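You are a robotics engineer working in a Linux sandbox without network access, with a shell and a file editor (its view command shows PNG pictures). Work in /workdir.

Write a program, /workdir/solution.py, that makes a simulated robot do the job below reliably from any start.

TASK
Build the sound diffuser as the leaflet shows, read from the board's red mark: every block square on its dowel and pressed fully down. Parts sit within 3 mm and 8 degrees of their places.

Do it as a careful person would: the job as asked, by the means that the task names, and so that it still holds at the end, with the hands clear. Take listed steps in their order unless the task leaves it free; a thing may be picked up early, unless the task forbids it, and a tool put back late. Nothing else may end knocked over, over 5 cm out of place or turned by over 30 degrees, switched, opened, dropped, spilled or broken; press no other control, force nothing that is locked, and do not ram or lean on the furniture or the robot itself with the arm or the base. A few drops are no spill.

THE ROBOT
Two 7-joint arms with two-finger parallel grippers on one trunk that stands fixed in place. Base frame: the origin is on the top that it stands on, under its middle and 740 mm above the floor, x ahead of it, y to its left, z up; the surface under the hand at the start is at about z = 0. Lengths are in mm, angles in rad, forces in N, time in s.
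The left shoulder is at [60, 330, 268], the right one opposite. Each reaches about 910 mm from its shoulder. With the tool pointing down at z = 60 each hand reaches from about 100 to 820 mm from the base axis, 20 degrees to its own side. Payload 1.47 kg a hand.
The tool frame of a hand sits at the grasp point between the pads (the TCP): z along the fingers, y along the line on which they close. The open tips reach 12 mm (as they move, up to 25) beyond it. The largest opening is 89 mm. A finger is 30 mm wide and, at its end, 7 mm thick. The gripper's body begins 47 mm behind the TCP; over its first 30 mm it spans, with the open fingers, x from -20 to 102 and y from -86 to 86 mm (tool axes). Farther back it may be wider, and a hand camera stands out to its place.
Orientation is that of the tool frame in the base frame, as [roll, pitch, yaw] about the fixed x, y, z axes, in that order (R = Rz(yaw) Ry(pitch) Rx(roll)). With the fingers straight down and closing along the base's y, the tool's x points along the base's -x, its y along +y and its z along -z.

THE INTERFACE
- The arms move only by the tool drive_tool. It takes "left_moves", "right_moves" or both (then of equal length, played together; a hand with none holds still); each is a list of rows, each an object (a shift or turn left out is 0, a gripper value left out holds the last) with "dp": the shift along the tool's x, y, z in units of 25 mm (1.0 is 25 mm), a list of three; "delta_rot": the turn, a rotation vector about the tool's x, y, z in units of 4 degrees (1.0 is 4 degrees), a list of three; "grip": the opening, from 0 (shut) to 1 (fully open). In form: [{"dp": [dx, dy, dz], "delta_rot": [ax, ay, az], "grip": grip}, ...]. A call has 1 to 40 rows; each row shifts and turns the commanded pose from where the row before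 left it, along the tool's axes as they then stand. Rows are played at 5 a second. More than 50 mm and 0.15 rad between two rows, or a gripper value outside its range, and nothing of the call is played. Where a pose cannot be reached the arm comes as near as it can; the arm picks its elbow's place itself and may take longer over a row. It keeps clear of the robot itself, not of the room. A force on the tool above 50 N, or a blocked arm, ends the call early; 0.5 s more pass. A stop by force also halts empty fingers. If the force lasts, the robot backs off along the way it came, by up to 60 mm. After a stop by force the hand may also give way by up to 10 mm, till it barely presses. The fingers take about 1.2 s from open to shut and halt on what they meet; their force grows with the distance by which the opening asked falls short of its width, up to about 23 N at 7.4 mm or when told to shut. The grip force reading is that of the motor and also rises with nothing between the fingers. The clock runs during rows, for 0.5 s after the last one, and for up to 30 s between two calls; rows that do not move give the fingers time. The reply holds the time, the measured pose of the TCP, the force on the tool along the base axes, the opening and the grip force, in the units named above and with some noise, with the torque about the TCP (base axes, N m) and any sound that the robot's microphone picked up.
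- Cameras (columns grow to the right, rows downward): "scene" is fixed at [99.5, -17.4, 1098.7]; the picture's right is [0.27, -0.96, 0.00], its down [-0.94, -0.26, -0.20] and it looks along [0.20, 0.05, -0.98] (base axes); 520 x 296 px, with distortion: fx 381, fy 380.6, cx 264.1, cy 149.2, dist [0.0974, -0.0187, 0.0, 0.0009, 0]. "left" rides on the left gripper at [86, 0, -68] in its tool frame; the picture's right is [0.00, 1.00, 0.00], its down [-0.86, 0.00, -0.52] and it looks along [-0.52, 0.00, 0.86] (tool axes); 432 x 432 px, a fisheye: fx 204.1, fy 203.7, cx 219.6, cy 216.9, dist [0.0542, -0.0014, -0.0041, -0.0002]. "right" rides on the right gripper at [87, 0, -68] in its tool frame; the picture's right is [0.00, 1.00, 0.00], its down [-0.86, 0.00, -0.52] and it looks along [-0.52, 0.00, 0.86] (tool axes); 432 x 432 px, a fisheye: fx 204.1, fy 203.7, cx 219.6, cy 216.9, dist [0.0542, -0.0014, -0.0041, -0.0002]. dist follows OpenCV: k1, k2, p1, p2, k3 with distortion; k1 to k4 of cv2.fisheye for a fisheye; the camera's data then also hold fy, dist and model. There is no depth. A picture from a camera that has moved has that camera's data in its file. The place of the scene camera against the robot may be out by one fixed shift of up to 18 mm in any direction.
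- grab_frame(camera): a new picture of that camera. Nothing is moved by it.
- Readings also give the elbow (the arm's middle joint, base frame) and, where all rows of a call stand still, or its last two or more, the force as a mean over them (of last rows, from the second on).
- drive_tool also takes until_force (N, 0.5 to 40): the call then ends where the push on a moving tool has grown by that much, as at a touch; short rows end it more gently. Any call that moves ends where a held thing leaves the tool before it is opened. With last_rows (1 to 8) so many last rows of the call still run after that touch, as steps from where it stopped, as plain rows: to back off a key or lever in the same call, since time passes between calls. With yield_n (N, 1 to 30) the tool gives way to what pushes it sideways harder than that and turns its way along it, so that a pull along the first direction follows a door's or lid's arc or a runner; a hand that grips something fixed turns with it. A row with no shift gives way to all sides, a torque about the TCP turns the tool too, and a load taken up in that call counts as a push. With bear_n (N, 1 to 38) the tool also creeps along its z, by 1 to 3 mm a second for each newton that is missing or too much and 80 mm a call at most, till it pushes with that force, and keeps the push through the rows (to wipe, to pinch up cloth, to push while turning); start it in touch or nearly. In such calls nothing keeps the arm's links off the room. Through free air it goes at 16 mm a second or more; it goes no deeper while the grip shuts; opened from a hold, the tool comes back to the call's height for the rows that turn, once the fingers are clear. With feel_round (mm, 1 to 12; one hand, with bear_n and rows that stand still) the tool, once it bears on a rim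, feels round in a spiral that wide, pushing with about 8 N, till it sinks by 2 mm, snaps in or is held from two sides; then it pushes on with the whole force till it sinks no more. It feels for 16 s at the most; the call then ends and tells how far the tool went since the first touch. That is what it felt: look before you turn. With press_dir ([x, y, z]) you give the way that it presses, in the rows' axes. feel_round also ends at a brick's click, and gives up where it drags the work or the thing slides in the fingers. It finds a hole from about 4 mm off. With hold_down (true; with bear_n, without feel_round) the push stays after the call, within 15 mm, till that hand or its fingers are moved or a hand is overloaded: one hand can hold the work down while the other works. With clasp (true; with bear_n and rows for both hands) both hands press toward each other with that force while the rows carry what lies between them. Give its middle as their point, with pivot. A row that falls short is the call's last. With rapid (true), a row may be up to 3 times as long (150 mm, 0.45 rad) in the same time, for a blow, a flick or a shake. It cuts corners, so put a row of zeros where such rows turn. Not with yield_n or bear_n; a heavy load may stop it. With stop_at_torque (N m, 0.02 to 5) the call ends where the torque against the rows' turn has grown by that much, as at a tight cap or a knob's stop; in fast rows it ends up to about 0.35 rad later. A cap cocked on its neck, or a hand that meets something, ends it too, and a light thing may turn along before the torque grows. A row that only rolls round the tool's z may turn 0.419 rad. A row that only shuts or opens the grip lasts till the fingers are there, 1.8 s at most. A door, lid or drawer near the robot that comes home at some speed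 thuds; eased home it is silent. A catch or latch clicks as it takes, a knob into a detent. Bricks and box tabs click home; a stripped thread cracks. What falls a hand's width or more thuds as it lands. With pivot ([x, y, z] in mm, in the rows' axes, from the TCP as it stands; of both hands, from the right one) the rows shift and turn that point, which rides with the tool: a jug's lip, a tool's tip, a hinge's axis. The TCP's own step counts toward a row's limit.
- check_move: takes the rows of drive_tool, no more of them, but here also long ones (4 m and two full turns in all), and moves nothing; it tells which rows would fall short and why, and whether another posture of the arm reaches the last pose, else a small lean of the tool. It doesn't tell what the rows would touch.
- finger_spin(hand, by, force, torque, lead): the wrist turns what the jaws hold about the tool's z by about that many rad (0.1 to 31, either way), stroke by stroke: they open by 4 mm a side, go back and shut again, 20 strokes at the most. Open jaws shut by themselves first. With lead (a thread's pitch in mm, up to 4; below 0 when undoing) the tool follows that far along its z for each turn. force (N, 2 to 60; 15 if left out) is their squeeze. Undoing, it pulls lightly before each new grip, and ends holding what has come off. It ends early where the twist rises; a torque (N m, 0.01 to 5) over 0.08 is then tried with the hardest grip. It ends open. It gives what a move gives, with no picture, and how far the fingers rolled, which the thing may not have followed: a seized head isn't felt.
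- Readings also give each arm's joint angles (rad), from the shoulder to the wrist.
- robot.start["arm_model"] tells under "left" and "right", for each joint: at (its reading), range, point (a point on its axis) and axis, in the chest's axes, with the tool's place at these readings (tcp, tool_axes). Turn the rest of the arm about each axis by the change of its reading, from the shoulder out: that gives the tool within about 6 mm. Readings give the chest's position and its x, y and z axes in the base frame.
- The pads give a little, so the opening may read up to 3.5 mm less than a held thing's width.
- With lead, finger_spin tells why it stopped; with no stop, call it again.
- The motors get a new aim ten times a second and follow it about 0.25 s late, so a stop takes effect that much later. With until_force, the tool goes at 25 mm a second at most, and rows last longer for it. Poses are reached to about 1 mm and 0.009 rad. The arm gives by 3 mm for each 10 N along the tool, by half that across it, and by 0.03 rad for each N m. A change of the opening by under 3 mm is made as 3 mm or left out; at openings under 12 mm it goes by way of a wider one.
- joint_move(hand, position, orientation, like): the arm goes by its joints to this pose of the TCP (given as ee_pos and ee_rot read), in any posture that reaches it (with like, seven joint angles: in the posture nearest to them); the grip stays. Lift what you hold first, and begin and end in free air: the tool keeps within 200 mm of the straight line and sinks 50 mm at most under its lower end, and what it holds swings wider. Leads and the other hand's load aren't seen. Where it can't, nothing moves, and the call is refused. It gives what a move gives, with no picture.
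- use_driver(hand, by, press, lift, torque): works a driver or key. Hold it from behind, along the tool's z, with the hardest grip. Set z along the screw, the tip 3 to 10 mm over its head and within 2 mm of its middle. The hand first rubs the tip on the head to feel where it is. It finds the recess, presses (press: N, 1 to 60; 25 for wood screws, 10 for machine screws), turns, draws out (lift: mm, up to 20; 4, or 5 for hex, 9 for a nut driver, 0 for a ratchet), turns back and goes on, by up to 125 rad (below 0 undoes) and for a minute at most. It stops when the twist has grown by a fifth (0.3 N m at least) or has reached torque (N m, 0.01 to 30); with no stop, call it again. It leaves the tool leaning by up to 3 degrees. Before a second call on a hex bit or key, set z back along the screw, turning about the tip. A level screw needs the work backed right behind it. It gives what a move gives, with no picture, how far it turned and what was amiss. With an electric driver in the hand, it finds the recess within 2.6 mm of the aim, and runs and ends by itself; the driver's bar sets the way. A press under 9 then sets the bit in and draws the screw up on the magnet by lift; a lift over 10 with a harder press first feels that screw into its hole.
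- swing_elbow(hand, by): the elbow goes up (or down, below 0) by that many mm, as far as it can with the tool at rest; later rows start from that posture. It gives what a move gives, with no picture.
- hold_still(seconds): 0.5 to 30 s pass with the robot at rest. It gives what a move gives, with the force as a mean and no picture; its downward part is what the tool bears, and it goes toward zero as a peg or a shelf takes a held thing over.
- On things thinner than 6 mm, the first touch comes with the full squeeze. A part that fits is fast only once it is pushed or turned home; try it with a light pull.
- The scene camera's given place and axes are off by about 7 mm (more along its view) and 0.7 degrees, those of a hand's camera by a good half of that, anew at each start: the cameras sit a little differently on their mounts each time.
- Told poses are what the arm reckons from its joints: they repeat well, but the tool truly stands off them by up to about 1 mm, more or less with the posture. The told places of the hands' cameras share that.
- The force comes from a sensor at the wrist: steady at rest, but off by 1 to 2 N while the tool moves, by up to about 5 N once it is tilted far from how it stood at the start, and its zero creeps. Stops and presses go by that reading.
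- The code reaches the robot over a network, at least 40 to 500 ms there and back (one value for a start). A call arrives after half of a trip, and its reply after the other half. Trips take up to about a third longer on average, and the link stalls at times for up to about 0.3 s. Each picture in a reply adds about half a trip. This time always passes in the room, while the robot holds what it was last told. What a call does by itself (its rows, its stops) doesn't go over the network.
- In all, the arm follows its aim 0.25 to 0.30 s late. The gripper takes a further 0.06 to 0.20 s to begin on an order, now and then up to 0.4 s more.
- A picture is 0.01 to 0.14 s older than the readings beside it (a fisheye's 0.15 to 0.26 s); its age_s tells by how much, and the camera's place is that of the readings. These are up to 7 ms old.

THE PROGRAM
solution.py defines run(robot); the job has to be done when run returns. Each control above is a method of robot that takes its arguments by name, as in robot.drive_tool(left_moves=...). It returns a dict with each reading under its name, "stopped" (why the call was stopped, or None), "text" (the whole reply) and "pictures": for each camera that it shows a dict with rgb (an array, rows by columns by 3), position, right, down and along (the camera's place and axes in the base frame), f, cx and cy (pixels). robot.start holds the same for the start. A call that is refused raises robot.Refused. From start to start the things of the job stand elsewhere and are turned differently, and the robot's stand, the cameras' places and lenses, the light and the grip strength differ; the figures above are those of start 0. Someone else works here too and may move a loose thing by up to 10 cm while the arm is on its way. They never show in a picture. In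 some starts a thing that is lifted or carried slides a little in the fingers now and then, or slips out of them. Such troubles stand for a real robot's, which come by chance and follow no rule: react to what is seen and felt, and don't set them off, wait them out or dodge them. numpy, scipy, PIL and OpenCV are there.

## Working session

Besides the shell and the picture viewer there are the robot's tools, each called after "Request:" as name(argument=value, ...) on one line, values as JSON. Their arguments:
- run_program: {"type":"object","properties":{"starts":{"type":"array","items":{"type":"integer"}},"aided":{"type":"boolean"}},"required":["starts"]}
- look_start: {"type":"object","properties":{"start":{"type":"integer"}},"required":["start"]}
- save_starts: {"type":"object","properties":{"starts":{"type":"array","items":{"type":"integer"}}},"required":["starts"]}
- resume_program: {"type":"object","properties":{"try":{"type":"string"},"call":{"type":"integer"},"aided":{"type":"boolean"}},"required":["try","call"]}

Start 0 reads:
clock: 0.0
left_ee_pos: [345.0, 185.4, 346.3]
left_ee_rot: [-3.142, 0.002, -3.14]
left_contact_force: [0.0, 0.0, 0.0]
left_wrist_torque: [0.0, 0.0, 0.0]
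left_opening: 88.7
left_finger_force: 0.1
left_joint angles: [1.058, -0.602, -0.415, 2.189, -0.232, 1.517, -2.417]
left_elbow: [16.0, 450.9, 537.0]
right_ee_pos: [485.0, -108.4, 278.5]
right_ee_rot: [-3.141, -0.002, -3.14]
right_contact_force: [0.0, 0.0, 0.0]
right_wrist_torque: [0.0, 0.0, 0.0]
right_opening: 88.7
right_finger_force: 0.1
right_joint angles: [0.405, 0.007, 0.075, 1.887, 0.0, 1.25, -2.663]
right_elbow: [107.8, -305.0, 561.0]
chest position: [0.1, -0.0, 267.9]
chest axes: [[1.0, 0.0004, 0.0], [-0.0004, 1.0, 0.0], [0.0, 0.0, 1.0]]
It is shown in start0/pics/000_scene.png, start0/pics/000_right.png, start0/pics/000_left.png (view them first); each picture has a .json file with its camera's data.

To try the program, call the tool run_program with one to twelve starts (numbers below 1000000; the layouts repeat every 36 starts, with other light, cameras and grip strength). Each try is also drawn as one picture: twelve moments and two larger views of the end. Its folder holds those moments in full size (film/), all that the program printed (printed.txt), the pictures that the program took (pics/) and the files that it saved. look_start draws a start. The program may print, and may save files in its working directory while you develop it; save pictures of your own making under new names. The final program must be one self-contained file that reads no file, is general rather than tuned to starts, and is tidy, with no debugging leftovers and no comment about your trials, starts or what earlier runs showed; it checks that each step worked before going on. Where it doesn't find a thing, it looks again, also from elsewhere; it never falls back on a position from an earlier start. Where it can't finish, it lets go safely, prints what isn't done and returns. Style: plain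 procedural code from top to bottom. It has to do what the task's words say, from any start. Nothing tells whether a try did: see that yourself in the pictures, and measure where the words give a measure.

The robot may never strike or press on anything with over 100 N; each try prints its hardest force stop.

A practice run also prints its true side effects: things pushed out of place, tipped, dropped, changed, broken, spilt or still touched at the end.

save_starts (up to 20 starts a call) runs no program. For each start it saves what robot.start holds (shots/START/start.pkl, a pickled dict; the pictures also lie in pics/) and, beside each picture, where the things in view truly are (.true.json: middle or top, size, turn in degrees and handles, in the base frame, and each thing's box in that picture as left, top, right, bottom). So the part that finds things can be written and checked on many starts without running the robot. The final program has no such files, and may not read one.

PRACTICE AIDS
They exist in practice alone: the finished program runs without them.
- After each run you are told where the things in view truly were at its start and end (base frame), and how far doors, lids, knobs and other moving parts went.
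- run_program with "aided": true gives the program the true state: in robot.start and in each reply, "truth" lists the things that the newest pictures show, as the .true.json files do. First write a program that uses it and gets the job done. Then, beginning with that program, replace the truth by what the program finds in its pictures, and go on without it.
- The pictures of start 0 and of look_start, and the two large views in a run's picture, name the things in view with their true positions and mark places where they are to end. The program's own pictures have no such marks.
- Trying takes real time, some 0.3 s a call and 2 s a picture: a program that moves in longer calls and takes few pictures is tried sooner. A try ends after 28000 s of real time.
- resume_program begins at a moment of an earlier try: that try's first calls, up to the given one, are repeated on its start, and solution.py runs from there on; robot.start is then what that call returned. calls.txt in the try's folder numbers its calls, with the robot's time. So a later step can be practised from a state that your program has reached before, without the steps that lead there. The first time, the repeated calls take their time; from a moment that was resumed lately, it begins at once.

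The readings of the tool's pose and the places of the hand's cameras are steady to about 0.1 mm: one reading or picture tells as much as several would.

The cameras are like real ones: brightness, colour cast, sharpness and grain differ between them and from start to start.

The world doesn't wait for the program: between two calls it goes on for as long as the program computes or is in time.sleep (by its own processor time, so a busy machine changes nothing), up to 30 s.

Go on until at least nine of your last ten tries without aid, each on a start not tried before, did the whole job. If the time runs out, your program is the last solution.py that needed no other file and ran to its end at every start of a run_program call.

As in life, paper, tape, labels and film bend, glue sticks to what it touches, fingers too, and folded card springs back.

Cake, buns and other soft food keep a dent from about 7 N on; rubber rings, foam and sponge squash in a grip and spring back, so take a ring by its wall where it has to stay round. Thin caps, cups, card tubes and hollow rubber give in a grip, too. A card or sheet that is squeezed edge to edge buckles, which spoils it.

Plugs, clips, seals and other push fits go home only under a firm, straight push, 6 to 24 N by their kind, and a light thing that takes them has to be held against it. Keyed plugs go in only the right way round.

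```bash
cd /workdir; ls -laR . | head -50; cat start0/pics/*.json; nproc; free -g; python3 -c "import cv2, scipy, numpy; print(cv2.__version__, scipy.__version__, numpy.__version__)"
```

```text
.:
total 16
drwxr-xr-x  4 agent agent 4096 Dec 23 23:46 .
drwxr-xr-x 22 root  root  4096 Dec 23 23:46 ..
drwxr-xr-x  2 agent agent 4096 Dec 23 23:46 pics
drwxr-xr-x  3 agent agent 4096 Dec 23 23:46 start0

./pics:
total 8
drwxr-xr-x 2 agent agent 4096 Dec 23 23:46 .
drwxr-xr-x 4 agent agent 4096 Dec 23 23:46 ..

./start0:
total 12
drwxr-xr-x 3 agent agent 4096 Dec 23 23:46 .
drwxr-xr-x 4 agent agent 4096 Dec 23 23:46 ..
drwxr-xr-x 2 agent agent 4096 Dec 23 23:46 pics

./start0/pics:
total 832
drwxr-xr-x 2 agent agent   4096 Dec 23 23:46 .
drwxr-xr-x 3 agent agent   4096 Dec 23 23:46 ..
-rw-r--r-- 1 agent agent    267 Jan  1  1970 000_left.json
-rw-r--r-- 1 agent agent 276125 Jan  1  1970 000_left.png
-rw-r--r-- 1 agent agent    272 Jan  1  1970 000_right.json
-rw-r--r-- 1 agent agent 302572 Jan  1  1970 000_right.png
-rw-r--r-- 1 agent agent    267 Jan  1  1970 000_scene.json
-rw-r--r-- 1 agent agent 247687 Jan  1  1970 000_scene.png
{"position": [258.3, 186.1, 414.3], "right": [-0.002, 1.0, -0.0004], "down": [0.8554, 0.002, 0.518], "along": [0.518, 0.0006, -0.8554], "f": 204.1, "cx": 219.6, "cy": 216.9, "fy": 203.7, "dist": [0.0542, -0.0014, -0.0041, -0.0002], "model": "fisheye", "age_s": 0.177}{"position": [398.6, -109.4, 347.5], "right": [-0.002, 1.0, -0.0015], "down": [0.8572, 0.0024, 0.5149], "along": [0.5149, -0.0002, -0.8572], "f": 204.1, "cx": 219.6, "cy": 216.9, "fy": 203.7, "dist": [0.0542, -0.0014, -0.0041, -0.0002], "model": "fisheye", "age_s": 0.218}{"position": [99.5, -17.4, 1098.7], "right": [0.266, -0.964, 0.0], "down": [-0.9439, -0.2605, -0.2029], "along": [0.1956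, 0.054, -0.9792], "f": 381.0, "cx": 264.1, "cy": 149.2, "fy": 380.6, "dist": [0.0974, -0.0187, 0.0, 0.0009, 0], "model": "radial", "age_s": 0.109}2
               total        used        free      shared  buff/cache   available
Mem:               3           0           3           0           0           3
Swap:              0           0           0
4.12.0 1.16.1 2.3.5
```

View /workdir/start0/pics/000_scene.png

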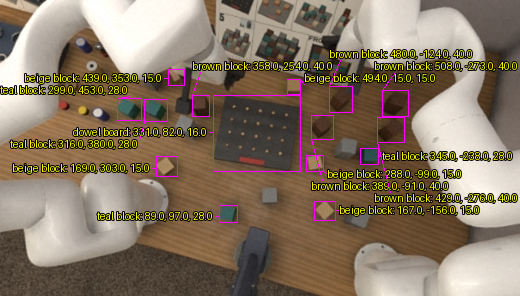

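View /workdir/start0/pics/000_right.png

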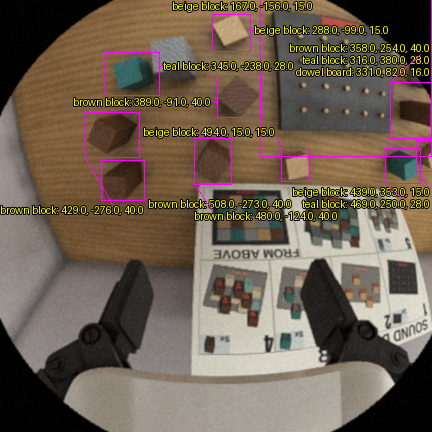

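View /workdir/start0/pics/000_left.png

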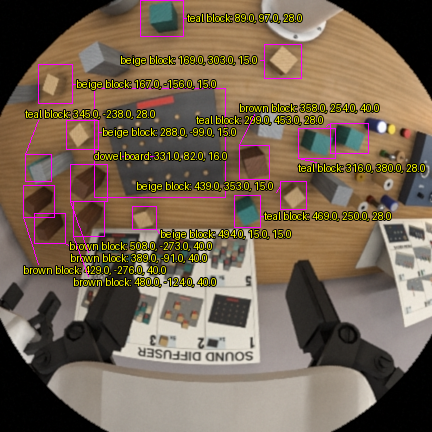

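Request:
save_starts(starts=[0,1,2,3,4,5,6,7,8,9,10,11,12,13,14,15,16,17])

```text
shots/0: start.pkl, pics/000_scene.true.json, pics/000_right.true.json, pics/000_left.true.json
shots/1: start.pkl, pics/000_scene.true.json, pics/000_right.true.json, pics/000_left.true.json
shots/2: start.pkl, pics/000_scene.true.json, pics/000_right.true.json, pics/000_left.true.json
shots/3: start.pkl, pics/000_scene.true.json, pics/000_right.true.json, pics/000_left.true.json
shots/4: start.pkl, pics/000_scene.true.json, pics/000_right.true.json, pics/000_left.true.json
shots/5: start.pkl, pics/000_scene.true.json, pics/000_right.true.json, pics/000_left.true.json
shots/6: start.pkl, pics/000_scene.true.json, pics/000_right.true.json, pics/000_left.true.json
shots/7: start.pkl, pics/000_scene.true.json, pics/000_right.true.json, pics/000_left.true.json
shots/8: start.pkl, pics/000_scene.true.json, pics/000_right.true.json, pics/000_left.true.json
shots/9: start.pkl, pics/000_scene.true.json, pics/000_right.true.json, pics/000_left.true.json
shots/10: start.pkl, pics/000_scene.true.json, pics/000_right.true.json, pics/000_left.true.json
shots/11: start.pkl, pics/000_scene.true.json, pics/000_right.true.json, pics/000_left.true.json
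shots/12: start.pkl, pics/000_scene.true.json, pics/000_right.true.json, pics/000_left.true.json
shots/13: start.pkl, pics/000_scene.true.json, pics/000_right.true.json, pics/000_left.true.json
shots/14: start.pkl, pics/000_scene.true.json, pics/000_right.true.json, pics/000_left.true.json
shots/15: start.pkl, pics/000_scene.true.json, pics/000_right.true.json, pics/000_left.true.json
shots/16: start.pkl, pics/000_scene.true.json, pics/000_right.true.json, pics/000_left.true.json
shots/17: start.pkl, pics/000_scene.true.json, pics/000_right.true.json, pics/000_left.true.json
```

Request:
save_starts(starts=[18,19,20,21,22,23,24,25,26,27,28,29,30,31,32,33,34,35])

```text
shots/18: start.pkl, pics/000_scene.true.json, pics/000_right.true.json, pics/000_left.true.json
shots/19: start.pkl, pics/000_scene.true.json, pics/000_right.true.json, pics/000_left.true.json
shots/20: start.pkl, pics/000_scene.true.json, pics/000_right.true.json, pics/000_left.true.json
shots/21: start.pkl, pics/000_scene.true.json, pics/000_right.true.json, pics/000_left.true.json
shots/22: start.pkl, pics/000_scene.true.json, pics/000_right.true.json, pics/000_left.true.json
shots/23: start.pkl, pics/000_scene.true.json, pics/000_right.true.json, pics/000_left.true.json
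shots/24: start.pkl, pics/000_scene.true.json, pics/000_right.true.json, pics/000_left.true.json
shots/25: start.pkl, pics/000_scene.true.json, pics/000_right.true.json, pics/000_left.true.json
shots/26: start.pkl, pics/000_scene.true.json, pics/000_right.true.json, pics/000_left.true.json
shots/27: start.pkl, pics/000_scene.true.json, pics/000_right.true.json, pics/000_left.true.json
shots/28: start.pkl, pics/000_scene.true.json, pics/000_right.true.json, pics/000_left.true.json
shots/29: start.pkl, pics/000_scene.true.json, pics/000_right.true.json, pics/000_left.true.json
shots/30: start.pkl, pics/000_scene.true.json, pics/000_right.true.json, pics/000_left.true.json
shots/31: start.pkl, pics/000_scene.true.json, pics/000_right.true.json, pics/000_left.true.json
shots/32: start.pkl, pics/000_scene.true.json, pics/000_right.true.json, pics/000_left.true.json
shots/33: start.pkl, pics/000_scene.true.json, pics/000_right.true.json, pics/000_left.true.json
shots/34: start.pkl, pics/000_scene.true.json, pics/000_right.true.json, pics/000_left.true.json
shots/35: start.pkl, pics/000_scene.true.json, pics/000_right.true.json, pics/000_left.true.json
```

Request:
look_start(start=0)

```text
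clock: 0.0
left_ee_pos: [345.0, 185.4, 346.3]
left_ee_rot: [-3.142, 0.002, -3.14]
left_contact_force: [0.0, 0.0, 0.0]
left_wrist_torque: [0.0, 0.0, 0.0]
left_opening: 88.7
left_finger_force: 0.1
left_joint angles: [1.058, -0.602, -0.415, 2.189, -0.232, 1.517, -2.417]
left_elbow: [16.0, 450.9, 537.0]
right_ee_pos: [485.0, -108.4, 278.5]
right_ee_rot: [-3.141, -0.002, -3.14]
right_contact_force: [0.0, 0.0, 0.0]
right_wrist_torque: [0.0, 0.0, 0.0]
right_opening: 88.7
right_finger_force: 0.1
right_joint angles: [0.405, 0.007, 0.075, 1.887, 0.0, 1.25, -2.663]
right_elbow: [107.8, -305.0, 561.0]
chest position: [0.1, -0.0, 267.9]
chest axes: [[1.0, 0.0004, 0.0], [-0.0004, 1.0, 0.0], [0.0, 0.0, 1.0]]
pictures: runs/003_start0/pics/000_scene.png, runs/003_start0/pics/000_right.png, runs/003_start0/pics/000_left.png
```

```bash
cd /workdir; ls -R shots/0 runs; cat shots/0/pics/000_scene.true.json; echo; python3 -c "
import pickle
d=pickle.load(open('shots/0/start.pkl','rb'))
for k,v in d.items():
    if k=='pictures':
        for c,p in v.items():
            print(c,{a:(b if a!='rgb' else (b.shape,b.dtype)) for a,b in p.items()})
    else: print(k,repr(v))
"
```

```text
runs:
003_start0

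runs/003_start0:
pics

runs/003_start0/pics:
000_left.json
000_left.png
000_right.json
000_right.png
000_scene.json
000_scene.png

shots/0:
pics
start.pkl

shots/0/pics:
000_left.json
000_left.png
000_left.true.json
000_right.json
000_right.png
000_right.true.json
000_scene.json
000_scene.png
000_scene.true.json
{"time_s": 0.0, "things": [{"name": "dowel board", "centre": [331.0, 82.0, 16.0], "size": [220.0, 190.0, 32.0], "yaw": -84.0, "tilt": 0, "foot_top_z": [0.0, 32.0], "box": [213, 95, 300, 171]}, {"name": "beige block", "centre": [439.0, 353.0, 15.0], "size": [37.0, 37.0, 30.0], "yaw": 44.0, "tilt": 0, "foot_top_z": [0.0, 30.0], "box": [168, 69, 184, 85]}, {"name": "beige block", "centre": [494.0, 15.0, 15.0], "size": [37.0, 37.0, 30.0], "yaw": 16.0, "tilt": 0, "foot_top_z": [0.0, 30.0], "box": [287, 79, 300, 94]}, {"name": "beige block", "centre": [169.0, 303.0, 15.0], "size": [37.0, 37.0, 30.0], "yaw": -36.0, "tilt": 0, "foot_top_z": [0.0, 30.0], "box": [156, 156, 177, 176]}, {"name": "beige block", "centre": [288.0, -99.0, 15.0], "size": [37.0, 37.0, 30.0], "yaw": -153.0, "tilt": 0, "foot_top_z": [0.0, 30.0], "box": [306, 155, 323, 171]}, {"name": "beige block", "centre": [167.0, -156.0, 15.0], "size": [37.0, 37.0, 30.0], "yaw": 56.0, "tilt": 0, "foot_top_z": [0.0, 30.0], "box": [314, 201, 335, 220]}, {"name": "teal block", "centre": [89.0, 97.0, 28.0], "size": [37.0, 37.0, 55.0], "yaw": 2.0, "tilt": 0, "foot_top_z": [0.0, 55.0], "box": [219, 205, 237, 222]}, {"name": "teal block", "centre": [345.0, -238.0, 28.0], "size": [37.0, 37.0, 55.0], "yaw": -167.0, "tilt": 0, "foot_top_z": [0.0, 55.0], "box": [360, 148, 378, 164]}, {"name": "teal block", "centre": [299.0, 453.0, 28.0], "size": [37.0, 37.0, 55.0], "yaw": 77.0, "tilt": 0, "foot_top_z": [0.0, 55.0], "box": [117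, 98, 141, 120]}, {"name": "teal block", "centre": [316.0, 380.0, 28.0], "size": [37.0, 37.0, 55.0], "yaw": 79.0, "tilt": 0, "foot_top_z": [0.0, 55.0], "box": [144, 99, 167, 121]}, {"name": "teal block", "centre": [469.0, 250.0, 28.0], "size": [37.0, 37.0, 55.0], "yaw": -61.0, "tilt": 0, "foot_top_z": [0.0, 55.0]}, {"name": "brown block", "centre": [508.0, -273.0, 40.0], "size": [37.0, 37.0, 80.0], "yaw": -7.0, "tilt": 0, "foot_top_z": [0.0, 80.0], "box": [382, 90, 408, 116]}, {"name": "brown block", "centre": [389.0, -91.0, 40.0], "size": [37.0, 37.0, 80.0], "yaw": 141.0, "tilt": 0, "foot_top_z": [0.0, 80.0], "box": [311, 115, 333, 139]}, {"name": "brown block", "centre": [358.0, 254.0, 40.0], "size": [37.0, 37.0, 80.0], "yaw": 16.0, "tilt": 0, "foot_top_z": [0.0, 80.0], "box": [192, 95, 209, 116]}, {"name": "brown block", "centre": [429.0, -276.0, 40.0], "size": [37.0, 37.0, 80.0], "yaw": 54.0, "tilt": 0, "foot_top_z": [0.0, 80.0], "box": [377, 117, 404, 142]}, {"name": "brown block", "centre": [480.0, -124.0, 40.0], "size": [37.0, 37.0, 80.0], "yaw": -123.0, "tilt": 0, "foot_top_z": [0.0, 80.0], "box": [329, 86, 352, 112]}]}
stopped None
text 'clock: 0.0\nleft_ee_pos: [345.0, 185.4, 346.3]\nleft_ee_rot: [-3.142, 0.002, -3.14]\nleft_contact_force: [0.0, 0.0, 0.0]\nleft_wrist_torque: [0.0, 0.0, 0.0]\nleft_opening: 88.7\nleft_finger_force: 0.1\nleft_joint angles: [1.058, -0.602, -0.415, 2.189, -0.232, 1.517, -2.417]\nleft_elbow: [16.0, 450.9, 537.0]\nright_ee_pos: [485.0, -108.4, 278.5]\nright_ee_rot: [-3.141, -0.002, -3.14]\nright_contact_force: [0.0, 0.0, 0.0]\nright_wrist_torque: [0.0, 0.0, 0.0]\nright_opening: 88.7\nright_finger_force: 0.1\nright_joint angles: [0.405, 0.007, 0.075, 1.887, 0.0, 1.25, -2.663]\nright_elbow: [107.8, -305.0, 561.0]\nchest position: [0.1,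 -0.0, 267.9]\nchest axes: [[1.0, 0.0004, 0.0], [-0.0004, 1.0, 0.0], [0.0, 0.0, 1.0]]'
clock 0.0
left_ee_pos [345.0, 185.4, 346.3]
left_ee_rot [-3.142, 0.002, -3.14]
left_contact_force [0.0, 0.0, 0.0]
left_wrist_torque [0.0, 0.0, 0.0]
left_opening 88.7
left_finger_force 0.1
left_joint angles [1.058, -0.602, -0.415, 2.189, -0.232, 1.517, -2.417]
left_elbow [16.0, 450.9, 537.0]
right_ee_pos [485.0, -108.4, 278.5]
right_ee_rot [-3.141, -0.002, -3.14]
right_contact_force [0.0, 0.0, 0.0]
right_wrist_torque [0.0, 0.0, 0.0]
right_opening 88.7
right_finger_force 0.1
right_joint angles [0.405, 0.007, 0.075, 1.887, 0.0, 1.25, -2.663]
right_elbow [107.8, -305.0, 561.0]
chest position [0.1, -0.0, 267.9]
chest axes [[1.0, 0.0004, 0.0], [-0.0004, 1.0, 0.0], [0.0, 0.0, 1.0]]
scene {'position': array([  99.5,  -17.4, 1098.7]), 'right': array([ 0.266, -0.964,  0.   ]), 'down': array([-0.9439, -0.2605, -0.2029]), 'along': array([ 0.1956,  0.054 , -0.9792]), 'f': 381.0, 'cx': 264.1, 'cy': 149.2, 'fy': 380.6, 'dist': array([ 0.0974, -0.0187,  0.    ,  0.0009,  0.    ]), 'model': 'radial', 'age_s': 0.109, 'rgb': ((296, 520, 3), dtype('uint8'))}
right {'position': array([ 398.6, -109.4,  347.5]), 'right': array([-0.002 ,  1.    , -0.0015]), 'down': array([0.8572, 0.0024, 0.5149]), 'along': array([ 5.149e-01, -2.000e-04, -8.572e-01]), 'f': 204.1, 'cx': 219.6, 'cy': 216.9, 'fy': 203.7, 'dist': array([ 0.0542, -0.0014, -0.0041, -0.0002]), 'model': 'fisheye', 'age_s': 0.218, 'rgb': ((432, 432, 3), dtype('uint8'))}
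left {'position': array([258.3, 186.1, 414.3]), 'right': array([-2.e-03,  1.e+00, -4.e-04]), 'down': array([0.8554, 0.002 , 0.518 ]), 'along': array([ 5.180e-01,  6.000e-04, -8.554e-01]), 'f': 204.1, 'cx': 219.6, 'cy': 216.9, 'fy': 203.7, 'dist': array([ 0.0542, -0.0014, -0.0041, -0.0002]), 'model': 'fisheye', 'age_s': 0.177, 'rgb': ((432, 432, 3), dtype('uint8'))}
arm_model {'left': {'at': [1.05819, -0.60266, -0.41574, 2.18864, -0.23248, 1.51582, -2.41746], 'range': [[-3.05433, 3.05433], [-2.02458, 2.05949], [-3.05433, 3.05433], [-0.05236, 3.15905], [-3.05433, 3.05433], [-1.65806, 3.10669], [-3.05433, 3.05433]], 'point': [[60.0, 330.0, 0.0], [60.0, 330.0, 0.0], [-21.5, 474.8, 241.4], [16.4, 450.7, 268.6], [287.8, 235.2, 325.3], [287.8, 235.2, 325.3], [345.0, 185.0, 228.3]], 'axis': [[0.0, 0.0, -1.0], [0.8715, 0.4904, 0.0], [0.278, -0.494, -0.8238], [0.6341, 0.7386, -0.2289], [-0.7492, 0.6601, 0.0545], [0.6612, 0.7502, 0.0011], [-0.001, -0.0006, 1.0]], 'slides': [False, False, False, False, False, False, False], 'tcp': [345.1, 185.1, 78.5], 'tool_axes': [[-1.0, -0.0018, -0.001], [-0.0018, 1.0, 0.0006], [0.001, 0.0006, -1.0]]}, 'right': {'at': [0.40492, 0.00611, 0.07505, 1.8874, 0.00017, 1.25018, -2.66337], 'range': [[-3.05433, 3.05433], [-2.02458, 2.05949], [-3.05433, 3.05433], [-0.05236, 3.15905], [-3.05433, 3.05433], [-1.65806, 3.10669], [-3.05433, 3.05433]], 'point': [[60.0, -330.0, 0.0], [60.0, -330.0, 0.0], [61.7, -329.3, 293.0], [108.2, -305.0, 292.7], [418.1, -143.7, 257.5], [418.1, -143.7, 257.5], [485.3, -108.7, 160.4]], 'axis': [[0.0, 0.0, 1.0], [-0.3939, 0.9191, 0.0], [0.0057, 0.0024, 1.0], [-0.4618, 0.887, 0.0005], [0.8411, 0.438, -0.3172], [-0.4617, 0.887, 0.0006], [-0.0022, -0.0005, -1.0]], 'slides': [False, False, False, False, False, False, False], 'tcp':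 [485.0, -108.7, 10.6], 'tool_axes': [[-1.0, -0.0017, 0.0022], [-0.0017, 1.0, -0.0005], [-0.0022, -0.0005, -1.0]]}}
```

```bash
cd /workdir; mkdir -p dev v; cat > dev/mont.py <<'E'
import cv2,numpy as np,sys
def m(starts,cam,out,cols=3,s=1.0):
    ims=[cv2.resize(cv2.imread(f'shots/{i}/pics/000_{cam}.png'),None,fx=s,fy=s,interpolation=cv2.INTER_CUBIC) for i in starts]
    for i,im in zip(starts,ims): cv2.putText(im,str(i),(5,20),0,0.7,(0,255,255),2)
    while len(ims)%cols: ims.append(ims[0]*0)
    cv2.imwrite(out,np.vstack([np.hstack(ims[i:i+cols]) for i in range(0,len(ims),cols)]))
m(range(0,12),'scene','v/s0.png',3,1.2)
m(range(12,24),'scene','v/s1.png',3,1.2)
m(range(24,36),'scene','v/s2.png',3,1.2)
m([0],'scene','v/a.png',1,3)
m([0],'right','v/b.png',1,3)
m([0],'left','v/c.png',1,3)
E
python3 dev/mont.py
```

```text
(no output)
```

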